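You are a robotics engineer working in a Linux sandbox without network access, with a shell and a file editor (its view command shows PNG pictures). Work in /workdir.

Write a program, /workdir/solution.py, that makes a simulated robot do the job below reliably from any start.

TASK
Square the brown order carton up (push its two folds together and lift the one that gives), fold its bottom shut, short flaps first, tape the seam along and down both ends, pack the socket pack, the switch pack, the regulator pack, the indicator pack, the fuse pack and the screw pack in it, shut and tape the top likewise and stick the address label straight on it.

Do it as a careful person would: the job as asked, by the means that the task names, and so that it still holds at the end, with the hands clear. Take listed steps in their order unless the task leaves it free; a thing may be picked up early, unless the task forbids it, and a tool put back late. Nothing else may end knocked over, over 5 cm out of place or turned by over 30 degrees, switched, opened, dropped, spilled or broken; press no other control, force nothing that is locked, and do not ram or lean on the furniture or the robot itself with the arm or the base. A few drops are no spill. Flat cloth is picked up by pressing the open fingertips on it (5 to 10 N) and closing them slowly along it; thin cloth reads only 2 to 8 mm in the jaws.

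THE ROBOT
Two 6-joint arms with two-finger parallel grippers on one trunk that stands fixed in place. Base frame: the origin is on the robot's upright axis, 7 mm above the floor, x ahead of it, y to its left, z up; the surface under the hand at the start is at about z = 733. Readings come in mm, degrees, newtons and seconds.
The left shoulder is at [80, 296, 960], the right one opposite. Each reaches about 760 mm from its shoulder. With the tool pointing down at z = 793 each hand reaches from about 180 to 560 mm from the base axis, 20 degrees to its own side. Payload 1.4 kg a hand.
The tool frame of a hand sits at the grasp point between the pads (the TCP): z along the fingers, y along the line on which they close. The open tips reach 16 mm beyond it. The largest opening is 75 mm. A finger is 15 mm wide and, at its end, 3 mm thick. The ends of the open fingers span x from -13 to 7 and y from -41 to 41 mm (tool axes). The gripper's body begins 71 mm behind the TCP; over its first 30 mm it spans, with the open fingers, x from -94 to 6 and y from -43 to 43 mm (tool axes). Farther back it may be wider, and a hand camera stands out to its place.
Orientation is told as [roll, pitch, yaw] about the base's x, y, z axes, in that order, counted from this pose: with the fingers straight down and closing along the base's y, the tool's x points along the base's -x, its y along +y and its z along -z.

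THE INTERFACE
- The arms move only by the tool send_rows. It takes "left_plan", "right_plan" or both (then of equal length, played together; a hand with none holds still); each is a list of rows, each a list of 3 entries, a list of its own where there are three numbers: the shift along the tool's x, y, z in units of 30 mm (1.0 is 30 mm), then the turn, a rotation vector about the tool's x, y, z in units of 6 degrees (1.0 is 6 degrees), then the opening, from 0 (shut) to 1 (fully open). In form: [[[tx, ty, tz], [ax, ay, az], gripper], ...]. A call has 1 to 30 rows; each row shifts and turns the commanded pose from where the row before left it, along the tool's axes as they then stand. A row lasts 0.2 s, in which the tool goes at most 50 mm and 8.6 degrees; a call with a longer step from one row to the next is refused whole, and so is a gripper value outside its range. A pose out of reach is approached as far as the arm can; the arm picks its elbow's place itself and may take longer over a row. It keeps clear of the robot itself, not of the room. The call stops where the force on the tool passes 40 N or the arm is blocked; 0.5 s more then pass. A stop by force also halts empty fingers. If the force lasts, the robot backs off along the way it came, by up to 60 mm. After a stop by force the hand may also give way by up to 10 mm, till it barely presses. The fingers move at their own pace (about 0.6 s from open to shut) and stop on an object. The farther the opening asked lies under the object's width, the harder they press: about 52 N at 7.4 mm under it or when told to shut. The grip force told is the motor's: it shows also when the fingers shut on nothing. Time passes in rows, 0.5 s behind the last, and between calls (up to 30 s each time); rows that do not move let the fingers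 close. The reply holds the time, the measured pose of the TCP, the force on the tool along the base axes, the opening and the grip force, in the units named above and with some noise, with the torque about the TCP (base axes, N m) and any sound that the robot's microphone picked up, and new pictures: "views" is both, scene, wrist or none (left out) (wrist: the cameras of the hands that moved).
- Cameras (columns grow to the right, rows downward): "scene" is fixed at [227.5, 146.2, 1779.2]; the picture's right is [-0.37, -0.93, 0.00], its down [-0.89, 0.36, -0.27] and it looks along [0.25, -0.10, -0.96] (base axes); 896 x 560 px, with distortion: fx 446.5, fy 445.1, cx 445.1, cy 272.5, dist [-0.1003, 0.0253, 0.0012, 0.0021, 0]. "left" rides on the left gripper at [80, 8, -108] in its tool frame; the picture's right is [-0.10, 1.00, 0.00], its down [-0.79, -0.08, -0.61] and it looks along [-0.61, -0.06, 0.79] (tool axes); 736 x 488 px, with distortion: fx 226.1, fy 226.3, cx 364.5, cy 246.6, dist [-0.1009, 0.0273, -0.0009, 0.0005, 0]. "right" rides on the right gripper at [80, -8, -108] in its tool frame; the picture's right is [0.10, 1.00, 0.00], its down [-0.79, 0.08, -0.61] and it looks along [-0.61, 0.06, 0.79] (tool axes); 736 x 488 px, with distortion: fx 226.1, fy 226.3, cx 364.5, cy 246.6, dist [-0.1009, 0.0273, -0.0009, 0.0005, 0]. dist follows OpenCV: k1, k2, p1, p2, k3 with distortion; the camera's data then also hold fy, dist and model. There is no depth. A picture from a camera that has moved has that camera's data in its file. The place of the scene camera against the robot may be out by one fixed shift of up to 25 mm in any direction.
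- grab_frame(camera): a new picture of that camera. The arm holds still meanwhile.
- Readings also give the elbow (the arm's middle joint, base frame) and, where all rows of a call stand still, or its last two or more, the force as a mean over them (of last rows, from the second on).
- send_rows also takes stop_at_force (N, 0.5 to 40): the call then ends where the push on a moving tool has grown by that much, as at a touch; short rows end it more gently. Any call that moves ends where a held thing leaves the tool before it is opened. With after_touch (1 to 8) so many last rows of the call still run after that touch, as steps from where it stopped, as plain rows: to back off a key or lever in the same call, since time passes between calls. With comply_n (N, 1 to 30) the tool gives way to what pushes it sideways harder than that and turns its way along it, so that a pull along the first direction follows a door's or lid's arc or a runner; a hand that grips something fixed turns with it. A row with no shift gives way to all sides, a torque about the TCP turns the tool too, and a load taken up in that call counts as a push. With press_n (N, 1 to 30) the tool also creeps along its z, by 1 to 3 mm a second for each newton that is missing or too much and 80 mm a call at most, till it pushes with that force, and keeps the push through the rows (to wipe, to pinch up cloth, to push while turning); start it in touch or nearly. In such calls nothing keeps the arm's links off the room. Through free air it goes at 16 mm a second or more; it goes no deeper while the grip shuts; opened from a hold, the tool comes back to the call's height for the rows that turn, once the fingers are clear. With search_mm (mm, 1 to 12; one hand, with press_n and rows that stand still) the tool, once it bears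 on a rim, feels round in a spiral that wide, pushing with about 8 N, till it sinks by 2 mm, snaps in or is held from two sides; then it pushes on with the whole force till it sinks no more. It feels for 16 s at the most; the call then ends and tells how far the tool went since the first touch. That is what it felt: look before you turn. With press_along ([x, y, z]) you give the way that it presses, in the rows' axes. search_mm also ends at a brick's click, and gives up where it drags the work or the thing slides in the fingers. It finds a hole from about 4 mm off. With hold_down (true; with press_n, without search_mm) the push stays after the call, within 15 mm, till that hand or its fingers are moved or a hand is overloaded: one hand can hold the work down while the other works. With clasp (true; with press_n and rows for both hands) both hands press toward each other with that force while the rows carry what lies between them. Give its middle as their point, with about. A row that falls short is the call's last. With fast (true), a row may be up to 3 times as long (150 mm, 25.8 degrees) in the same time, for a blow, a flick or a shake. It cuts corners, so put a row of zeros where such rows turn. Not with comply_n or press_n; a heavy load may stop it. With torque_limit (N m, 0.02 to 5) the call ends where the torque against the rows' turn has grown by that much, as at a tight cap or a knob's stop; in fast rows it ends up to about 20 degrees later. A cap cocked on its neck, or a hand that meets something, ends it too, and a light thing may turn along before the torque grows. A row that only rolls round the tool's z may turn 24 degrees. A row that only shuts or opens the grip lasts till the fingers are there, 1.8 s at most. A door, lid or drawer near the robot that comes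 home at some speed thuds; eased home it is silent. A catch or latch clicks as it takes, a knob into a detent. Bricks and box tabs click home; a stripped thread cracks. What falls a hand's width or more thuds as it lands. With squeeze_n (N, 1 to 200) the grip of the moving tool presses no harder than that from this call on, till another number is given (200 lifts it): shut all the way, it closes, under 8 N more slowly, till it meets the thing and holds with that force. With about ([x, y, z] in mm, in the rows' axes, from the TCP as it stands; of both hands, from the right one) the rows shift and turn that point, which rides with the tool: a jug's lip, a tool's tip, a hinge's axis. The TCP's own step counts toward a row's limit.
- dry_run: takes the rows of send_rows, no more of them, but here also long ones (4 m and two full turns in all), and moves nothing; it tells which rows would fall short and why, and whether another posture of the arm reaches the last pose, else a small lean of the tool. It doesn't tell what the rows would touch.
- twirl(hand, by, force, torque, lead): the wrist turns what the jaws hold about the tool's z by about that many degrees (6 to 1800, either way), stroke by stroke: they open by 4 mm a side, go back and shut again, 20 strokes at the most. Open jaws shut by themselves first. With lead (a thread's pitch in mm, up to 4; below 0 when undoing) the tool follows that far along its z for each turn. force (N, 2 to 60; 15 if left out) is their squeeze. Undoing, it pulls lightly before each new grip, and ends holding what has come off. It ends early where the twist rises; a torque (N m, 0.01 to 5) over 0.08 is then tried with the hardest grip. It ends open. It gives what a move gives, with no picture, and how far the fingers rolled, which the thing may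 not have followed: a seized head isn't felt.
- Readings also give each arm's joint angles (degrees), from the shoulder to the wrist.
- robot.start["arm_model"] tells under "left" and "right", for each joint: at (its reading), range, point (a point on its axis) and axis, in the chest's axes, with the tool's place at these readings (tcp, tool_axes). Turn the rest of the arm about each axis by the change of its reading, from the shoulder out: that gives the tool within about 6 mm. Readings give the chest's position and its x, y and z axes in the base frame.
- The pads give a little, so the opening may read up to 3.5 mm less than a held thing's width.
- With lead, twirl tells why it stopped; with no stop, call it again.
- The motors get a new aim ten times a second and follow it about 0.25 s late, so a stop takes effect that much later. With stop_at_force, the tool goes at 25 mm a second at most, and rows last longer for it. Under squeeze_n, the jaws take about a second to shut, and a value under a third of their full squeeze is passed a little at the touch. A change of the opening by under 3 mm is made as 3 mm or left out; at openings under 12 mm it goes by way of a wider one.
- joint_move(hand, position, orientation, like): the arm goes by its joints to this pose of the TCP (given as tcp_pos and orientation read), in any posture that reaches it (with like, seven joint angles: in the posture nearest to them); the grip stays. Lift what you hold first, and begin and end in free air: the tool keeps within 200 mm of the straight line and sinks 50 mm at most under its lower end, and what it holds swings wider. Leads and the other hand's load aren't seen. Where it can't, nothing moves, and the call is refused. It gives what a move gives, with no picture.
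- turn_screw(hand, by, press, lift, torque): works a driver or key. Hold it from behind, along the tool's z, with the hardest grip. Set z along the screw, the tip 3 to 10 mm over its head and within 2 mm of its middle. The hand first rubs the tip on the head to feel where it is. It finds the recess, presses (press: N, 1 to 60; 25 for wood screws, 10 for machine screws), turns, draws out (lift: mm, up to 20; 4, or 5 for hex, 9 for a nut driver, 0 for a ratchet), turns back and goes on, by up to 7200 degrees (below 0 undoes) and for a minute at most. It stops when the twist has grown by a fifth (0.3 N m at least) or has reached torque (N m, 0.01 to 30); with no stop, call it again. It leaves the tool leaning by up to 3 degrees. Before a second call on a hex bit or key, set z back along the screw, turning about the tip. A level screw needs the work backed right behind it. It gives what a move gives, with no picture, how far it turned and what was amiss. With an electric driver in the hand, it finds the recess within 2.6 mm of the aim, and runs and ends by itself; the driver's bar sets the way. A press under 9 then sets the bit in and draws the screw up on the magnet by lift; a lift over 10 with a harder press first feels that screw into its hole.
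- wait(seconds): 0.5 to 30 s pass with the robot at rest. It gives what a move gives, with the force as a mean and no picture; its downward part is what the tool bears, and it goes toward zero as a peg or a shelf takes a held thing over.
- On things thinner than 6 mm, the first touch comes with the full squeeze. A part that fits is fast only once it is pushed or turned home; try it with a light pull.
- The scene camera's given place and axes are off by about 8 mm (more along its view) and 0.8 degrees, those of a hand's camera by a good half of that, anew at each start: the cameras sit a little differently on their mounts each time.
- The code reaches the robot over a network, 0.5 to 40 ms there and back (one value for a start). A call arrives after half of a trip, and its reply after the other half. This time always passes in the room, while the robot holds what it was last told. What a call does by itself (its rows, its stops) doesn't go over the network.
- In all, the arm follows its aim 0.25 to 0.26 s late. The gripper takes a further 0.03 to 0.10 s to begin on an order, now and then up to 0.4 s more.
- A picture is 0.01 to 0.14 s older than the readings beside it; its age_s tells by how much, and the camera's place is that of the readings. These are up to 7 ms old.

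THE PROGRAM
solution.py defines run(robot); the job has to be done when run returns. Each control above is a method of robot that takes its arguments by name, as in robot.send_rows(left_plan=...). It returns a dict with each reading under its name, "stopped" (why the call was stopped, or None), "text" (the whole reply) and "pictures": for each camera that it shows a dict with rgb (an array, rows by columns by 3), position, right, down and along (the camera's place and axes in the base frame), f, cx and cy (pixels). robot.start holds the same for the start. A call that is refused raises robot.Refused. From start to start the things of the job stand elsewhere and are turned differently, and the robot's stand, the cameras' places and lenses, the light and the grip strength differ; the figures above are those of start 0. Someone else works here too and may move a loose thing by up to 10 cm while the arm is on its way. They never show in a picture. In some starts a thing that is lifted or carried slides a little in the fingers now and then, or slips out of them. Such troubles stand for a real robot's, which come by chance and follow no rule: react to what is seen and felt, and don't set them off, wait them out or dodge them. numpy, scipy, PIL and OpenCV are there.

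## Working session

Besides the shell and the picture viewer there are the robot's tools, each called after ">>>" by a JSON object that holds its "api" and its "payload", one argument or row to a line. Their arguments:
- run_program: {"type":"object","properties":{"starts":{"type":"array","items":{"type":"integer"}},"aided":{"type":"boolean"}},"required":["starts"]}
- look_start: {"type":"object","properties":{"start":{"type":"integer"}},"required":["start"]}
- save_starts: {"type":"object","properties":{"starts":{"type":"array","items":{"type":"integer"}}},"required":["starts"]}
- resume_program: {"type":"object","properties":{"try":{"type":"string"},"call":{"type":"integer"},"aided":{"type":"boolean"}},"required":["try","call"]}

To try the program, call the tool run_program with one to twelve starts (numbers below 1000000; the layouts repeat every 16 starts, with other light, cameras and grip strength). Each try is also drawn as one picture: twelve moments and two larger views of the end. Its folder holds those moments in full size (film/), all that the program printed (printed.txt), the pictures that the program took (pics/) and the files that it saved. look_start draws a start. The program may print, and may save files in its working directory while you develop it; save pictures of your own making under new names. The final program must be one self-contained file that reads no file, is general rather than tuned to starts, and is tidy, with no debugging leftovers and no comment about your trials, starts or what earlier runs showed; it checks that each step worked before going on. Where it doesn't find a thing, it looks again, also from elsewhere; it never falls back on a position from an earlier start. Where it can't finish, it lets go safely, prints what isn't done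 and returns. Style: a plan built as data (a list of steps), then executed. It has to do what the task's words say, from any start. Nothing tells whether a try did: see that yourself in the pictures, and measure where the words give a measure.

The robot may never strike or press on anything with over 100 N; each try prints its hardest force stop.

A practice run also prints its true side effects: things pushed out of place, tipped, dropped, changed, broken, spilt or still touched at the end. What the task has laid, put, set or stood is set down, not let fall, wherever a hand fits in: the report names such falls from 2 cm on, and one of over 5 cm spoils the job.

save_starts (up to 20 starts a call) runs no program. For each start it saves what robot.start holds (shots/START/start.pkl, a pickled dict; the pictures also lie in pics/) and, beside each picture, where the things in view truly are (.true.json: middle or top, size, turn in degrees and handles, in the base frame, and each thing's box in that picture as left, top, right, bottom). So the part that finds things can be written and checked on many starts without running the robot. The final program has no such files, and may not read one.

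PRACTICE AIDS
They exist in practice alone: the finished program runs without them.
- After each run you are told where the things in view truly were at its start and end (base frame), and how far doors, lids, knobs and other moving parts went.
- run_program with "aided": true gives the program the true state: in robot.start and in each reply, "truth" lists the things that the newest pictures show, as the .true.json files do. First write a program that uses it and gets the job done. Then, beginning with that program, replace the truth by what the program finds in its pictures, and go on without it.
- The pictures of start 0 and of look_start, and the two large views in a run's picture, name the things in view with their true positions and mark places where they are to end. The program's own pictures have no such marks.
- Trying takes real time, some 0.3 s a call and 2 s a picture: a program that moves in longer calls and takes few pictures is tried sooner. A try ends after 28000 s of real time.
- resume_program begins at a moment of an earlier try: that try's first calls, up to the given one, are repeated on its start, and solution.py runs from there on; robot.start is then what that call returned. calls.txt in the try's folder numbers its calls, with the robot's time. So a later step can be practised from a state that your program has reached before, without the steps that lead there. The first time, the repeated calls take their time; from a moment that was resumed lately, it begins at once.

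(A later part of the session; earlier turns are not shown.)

View /workdir/my/m.png

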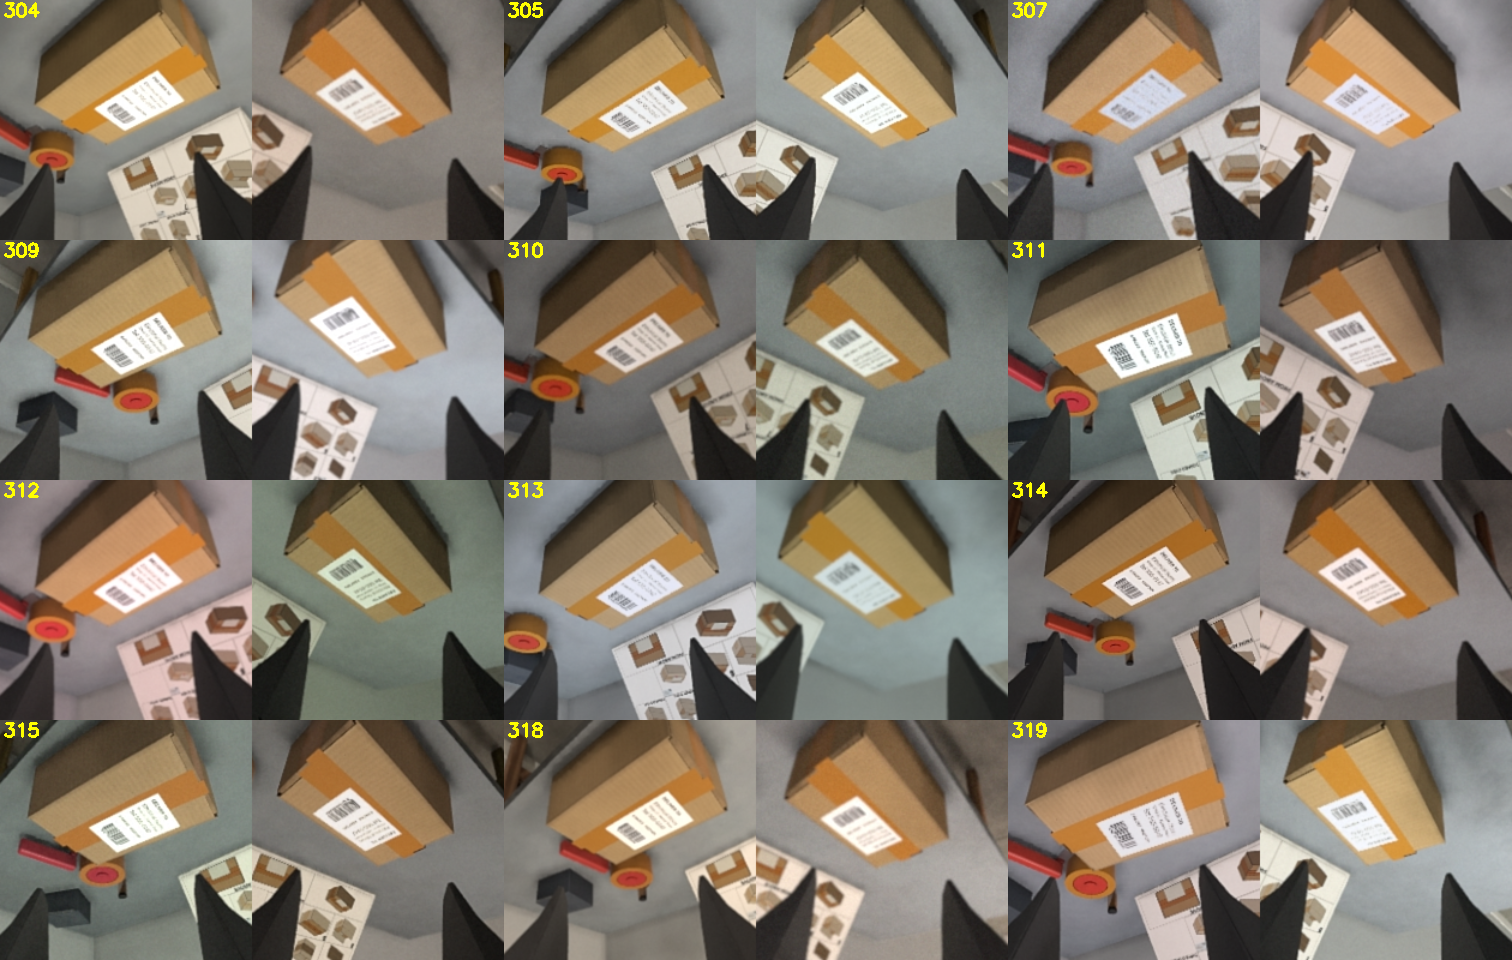

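```bash
cd /workdir && cat > my/midm.py <<'E'
import sys,glob,cv2,numpy as np,os
ims=[]
for d in sorted(glob.glob(f'/workdir/runs/{sys.argv[1]}_start*')):
    N={}
    for f in glob.glob(d+'/pics/*.png'):
        n,h=os.path.basename(f)[:-4].split('_'); N.setdefault(int(n),{})[h]=f
    ns=sorted(N); jumps=[b for a,b in zip(ns,ns[1:]) if b-a>60]
    lone=[n for n in ns if list(N[n])==['left'] and n<jumps[-1]][-1]
    full=next(n for n in ns if n>lone and len(N[n])==2); bottom=next(n for n in ns if n>=jumps[0] and len(N[n])==2)
    t=[cv2.resize(cv2.imread(N[bottom]['left'])[40:320,228:508],(210,210))]+[cv2.resize(cv2.imread(N[full][h])[95:275,275:455],(210,210)) for h in ('left','right')]
    t=np.hstack(t); cv2.putText(t,d.split('start')[-1],(3,16),0,.6,(0,255,255),2); ims.append(t)
cv2.imwrite('/workdir/my/m.png',np.vstack([np.hstack(ims[i:i+3]) for i in range(0,len(ims),3)]))
E
python3 my/midm.py 137; cmp solution.py my/old/final137.py && echo same; grep -n "#" solution.py | grep -v "^\S*# ------" | cut -c1-170
```

```text
same
216:STIFFNESS = np.radians([80, 80, 80, 10, 10, 10])    # N m a degree
217:FRICTION = vec(.28, .62, .56, .5, .45, .4)          # degrees of lag that move a joint
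218:FLEX = vec(.04, .04, .04, .1, .1, .1)               # share of the lag that no encoder sees
219:# Joint offsets, sag of joints 2 to 5, shift and tilt of the arm's foot, shift and turn of its camera.
222:# Balls (x, y, z, radius in the tool's axes) that fill a finger, and the gripper's body with its camera.
267:# The trunk; and the trunk, the mast and the shoulders with the margin that the robot keeps from them.
799:# The carton, outside: half its length and width, its board, and a flap's length.
801:# How high the short flaps' creases lie over the table.
803:# The length of the table; a wall stands at its right end.
850:# The carton's shape, and what shapes it at first, after each quarter turn away from the robot.
1124:# Postures that show the table from many sides, so that the arms' own errors come out.
1502:# To carry the gun, the hand's camera is on the side of the handle's end; to tape, on that of the roll.
1554:# Held this near its end, the handle can swing through between the fingers.
1705:# Where each pack is set down in the carton (across, along, over the table); and the fingers' pitch, lean and place on it.
1706:# All stay out of the arcs through which the short flaps are over-bent. Those on the far side lie crosswise.
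1710:# The hand just fits the carton's length: where along it the hand's middle has to be, and how far behind the TCP that is.
2043:# For each stance: where the fingertips clasp an end wall, how far the carton reaches from the robot,
2044:# and the height of the point that will be its middle after the turn.
2107:# Where the carton can be pinched, and its turn at which the hands change from the end walls to the long ones.
```

View /workdir/my/m.png

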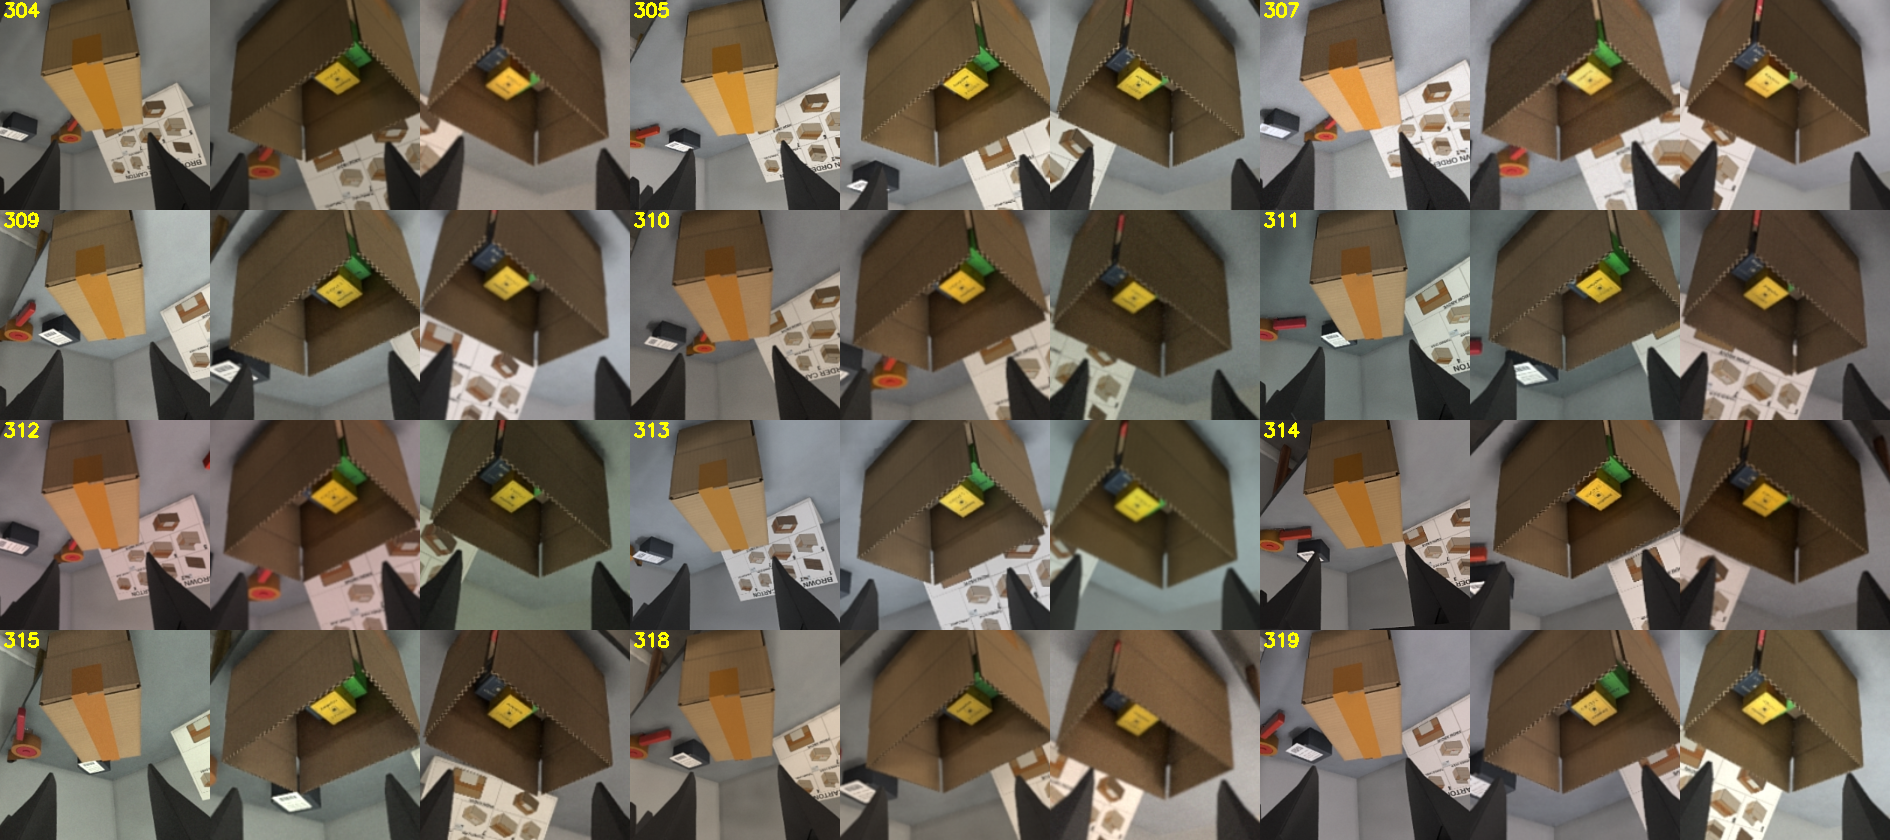

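```bash
cd /workdir && ls runs/137_start304/film | tail -4; python3 - <<'E'
import sys,glob,cv2,numpy as np,os
ims=[]
for d in sorted(glob.glob('/workdir/runs/137_start*')):
    N={}
    for f in glob.glob(d+'/pics/*.png'):
        n,h=os.path.basename(f)[:-4].split('_'); N.setdefault(int(n),{})[h]=f
    ns=sorted(N); jumps=[b for a,b in zip(ns,ns[1:]) if b-a>60]
    lone=[n for n in ns if list(N[n])==['left'] and n<jumps[-1]][-1]
    pairs=[n for n in ns if n>lone and len(N[n])==2]
    film=cv2.imread(d+'/film.png')
    t=np.hstack([cv2.resize(cv2.imread(N[lone]['left']),(300,200)),cv2.resize(film[600:1000,:640],(320,200),interpolation=cv2.INTER_AREA)]); cv2.putText(t,d.split('start')[-1],(3,16),0,.6,(0,255,255),2); ims.append(t)
cv2.imwrite('/workdir/my/m.png',np.vstack([np.hstack(ims[i:i+3]) for i in range(0,len(ims),3)]))
E
grep -n "^def stow" -A45 solution.py
```

```text
08_865s.png
09_1065s.png
10_1246s.png
11_1439s.png
1888:def stow(job, name):
1889-    world = job.world
1890-    pack = next(pack for pack in world.packs if pack.name == name)
1891-    across, along, floor, *_, back = SLOTS[name]
1892-
1893-    def way_out():
1894-        return [in_carton(job, 8, along + back, 150, 9, 40), in_carton(job, 18, along + back, 225, 14, 40)]
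1895-
1896-    if gaps([world.carton.corners()])(pack.pose()[0]) > 0:
1897-        lower_in(job, pack)
1898-    else:
1899-        job.travel(left=way_out()[1])
1900-        job.move(16, left=way_out()[0])
1901-    if across > 0:
1902-        nudge(job, pack)
1903-    for pushes in range(3):
1904-        job.move(16, left=way_out())
1905-        view, = job.views("left")
1906-        if not lies_inside(job, pack, view):
1907-            raise Trouble(f"the {name} is not in the carton")
1908-        off = off_middle(job, pack, view)
1909-        if floor < 40 or pushes == 2 or not 7 < abs(off) < 45:
1910-            break
1911-        job.move(16, left=way_out()[0])
1912-        centre(job, pack, off)
1913-    world.things.remove(pack)
1914-
1915-
1916-# ---------------------------------------------------------------- squaring the carton up
1917-
1918-FLAT_MIDDLE = vec(0, -75, 0)
1919-
1920-
1921-def is_flat(world):
1922-    return world.stance == LYING and world.carton.x[3] < 25
1923-
1924-
1925-def flat_path(job):
1926-    """The places through which the flat carton slides to where it is squared up, clear of the board."""
1927-    world = job.world
1928-    origin, axes = world.carton.pose()
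1929-    start, end = origin + axes @ FLAT_MIDDLE, job.station + 70 * EY + FLAT_MIDDLE
1930-    foot, facing = world.board.pose()
1931-    path = []
1932-    for t in np.linspace(0, 1, 9):
1933-        yaw = wrap(world.carton.x[2]) * (1 - t)
```

View /workdir/my/m.png

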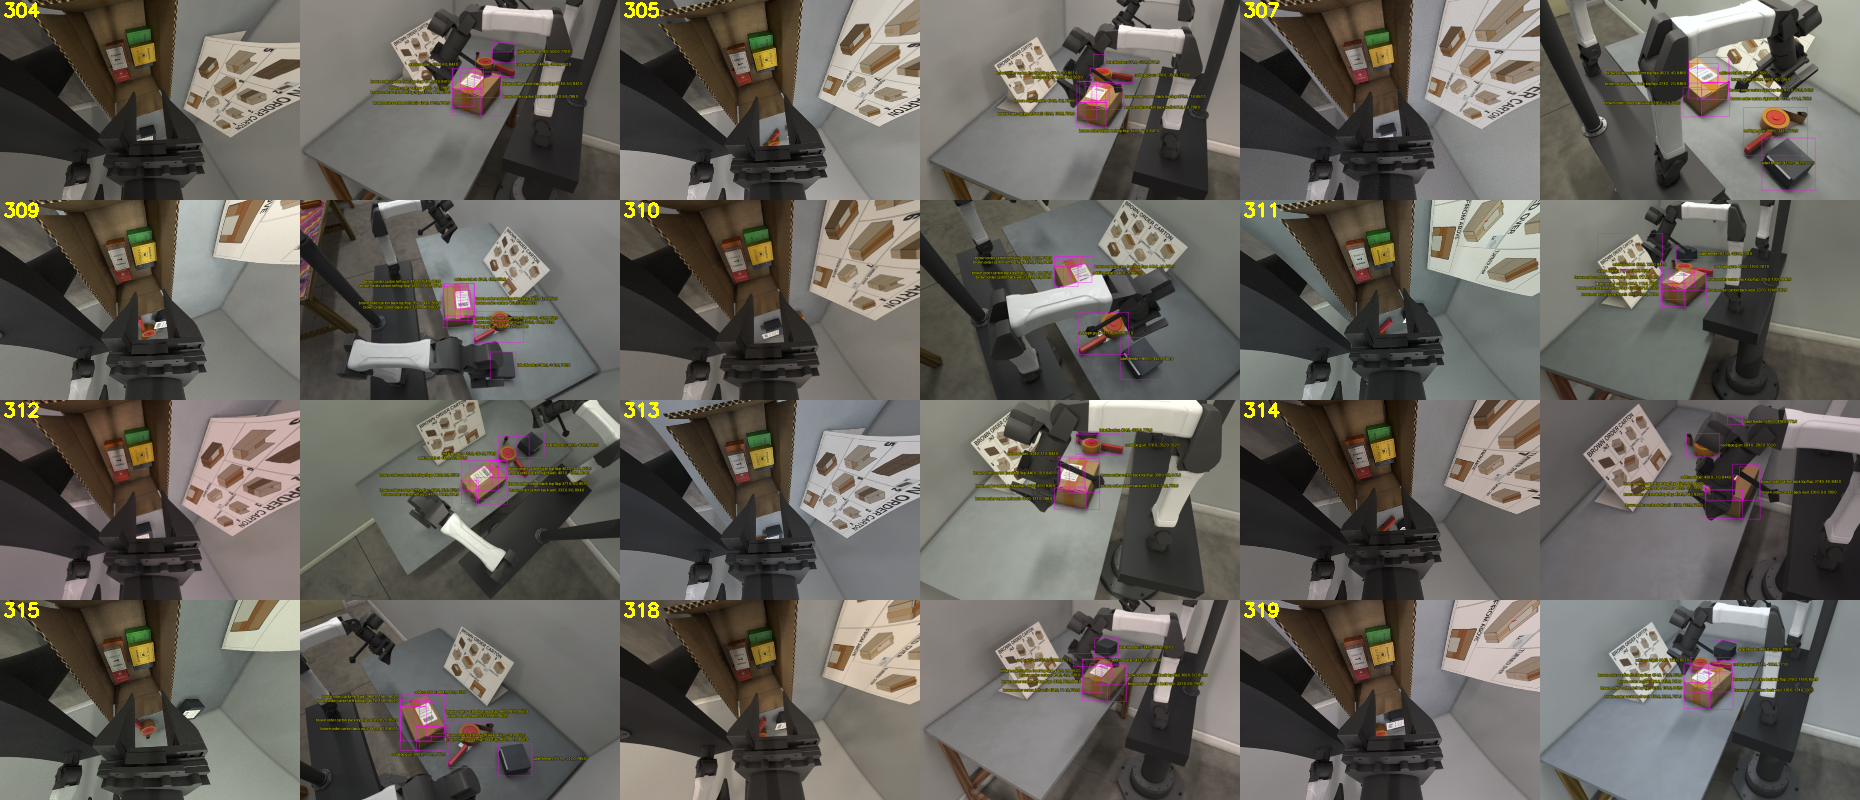

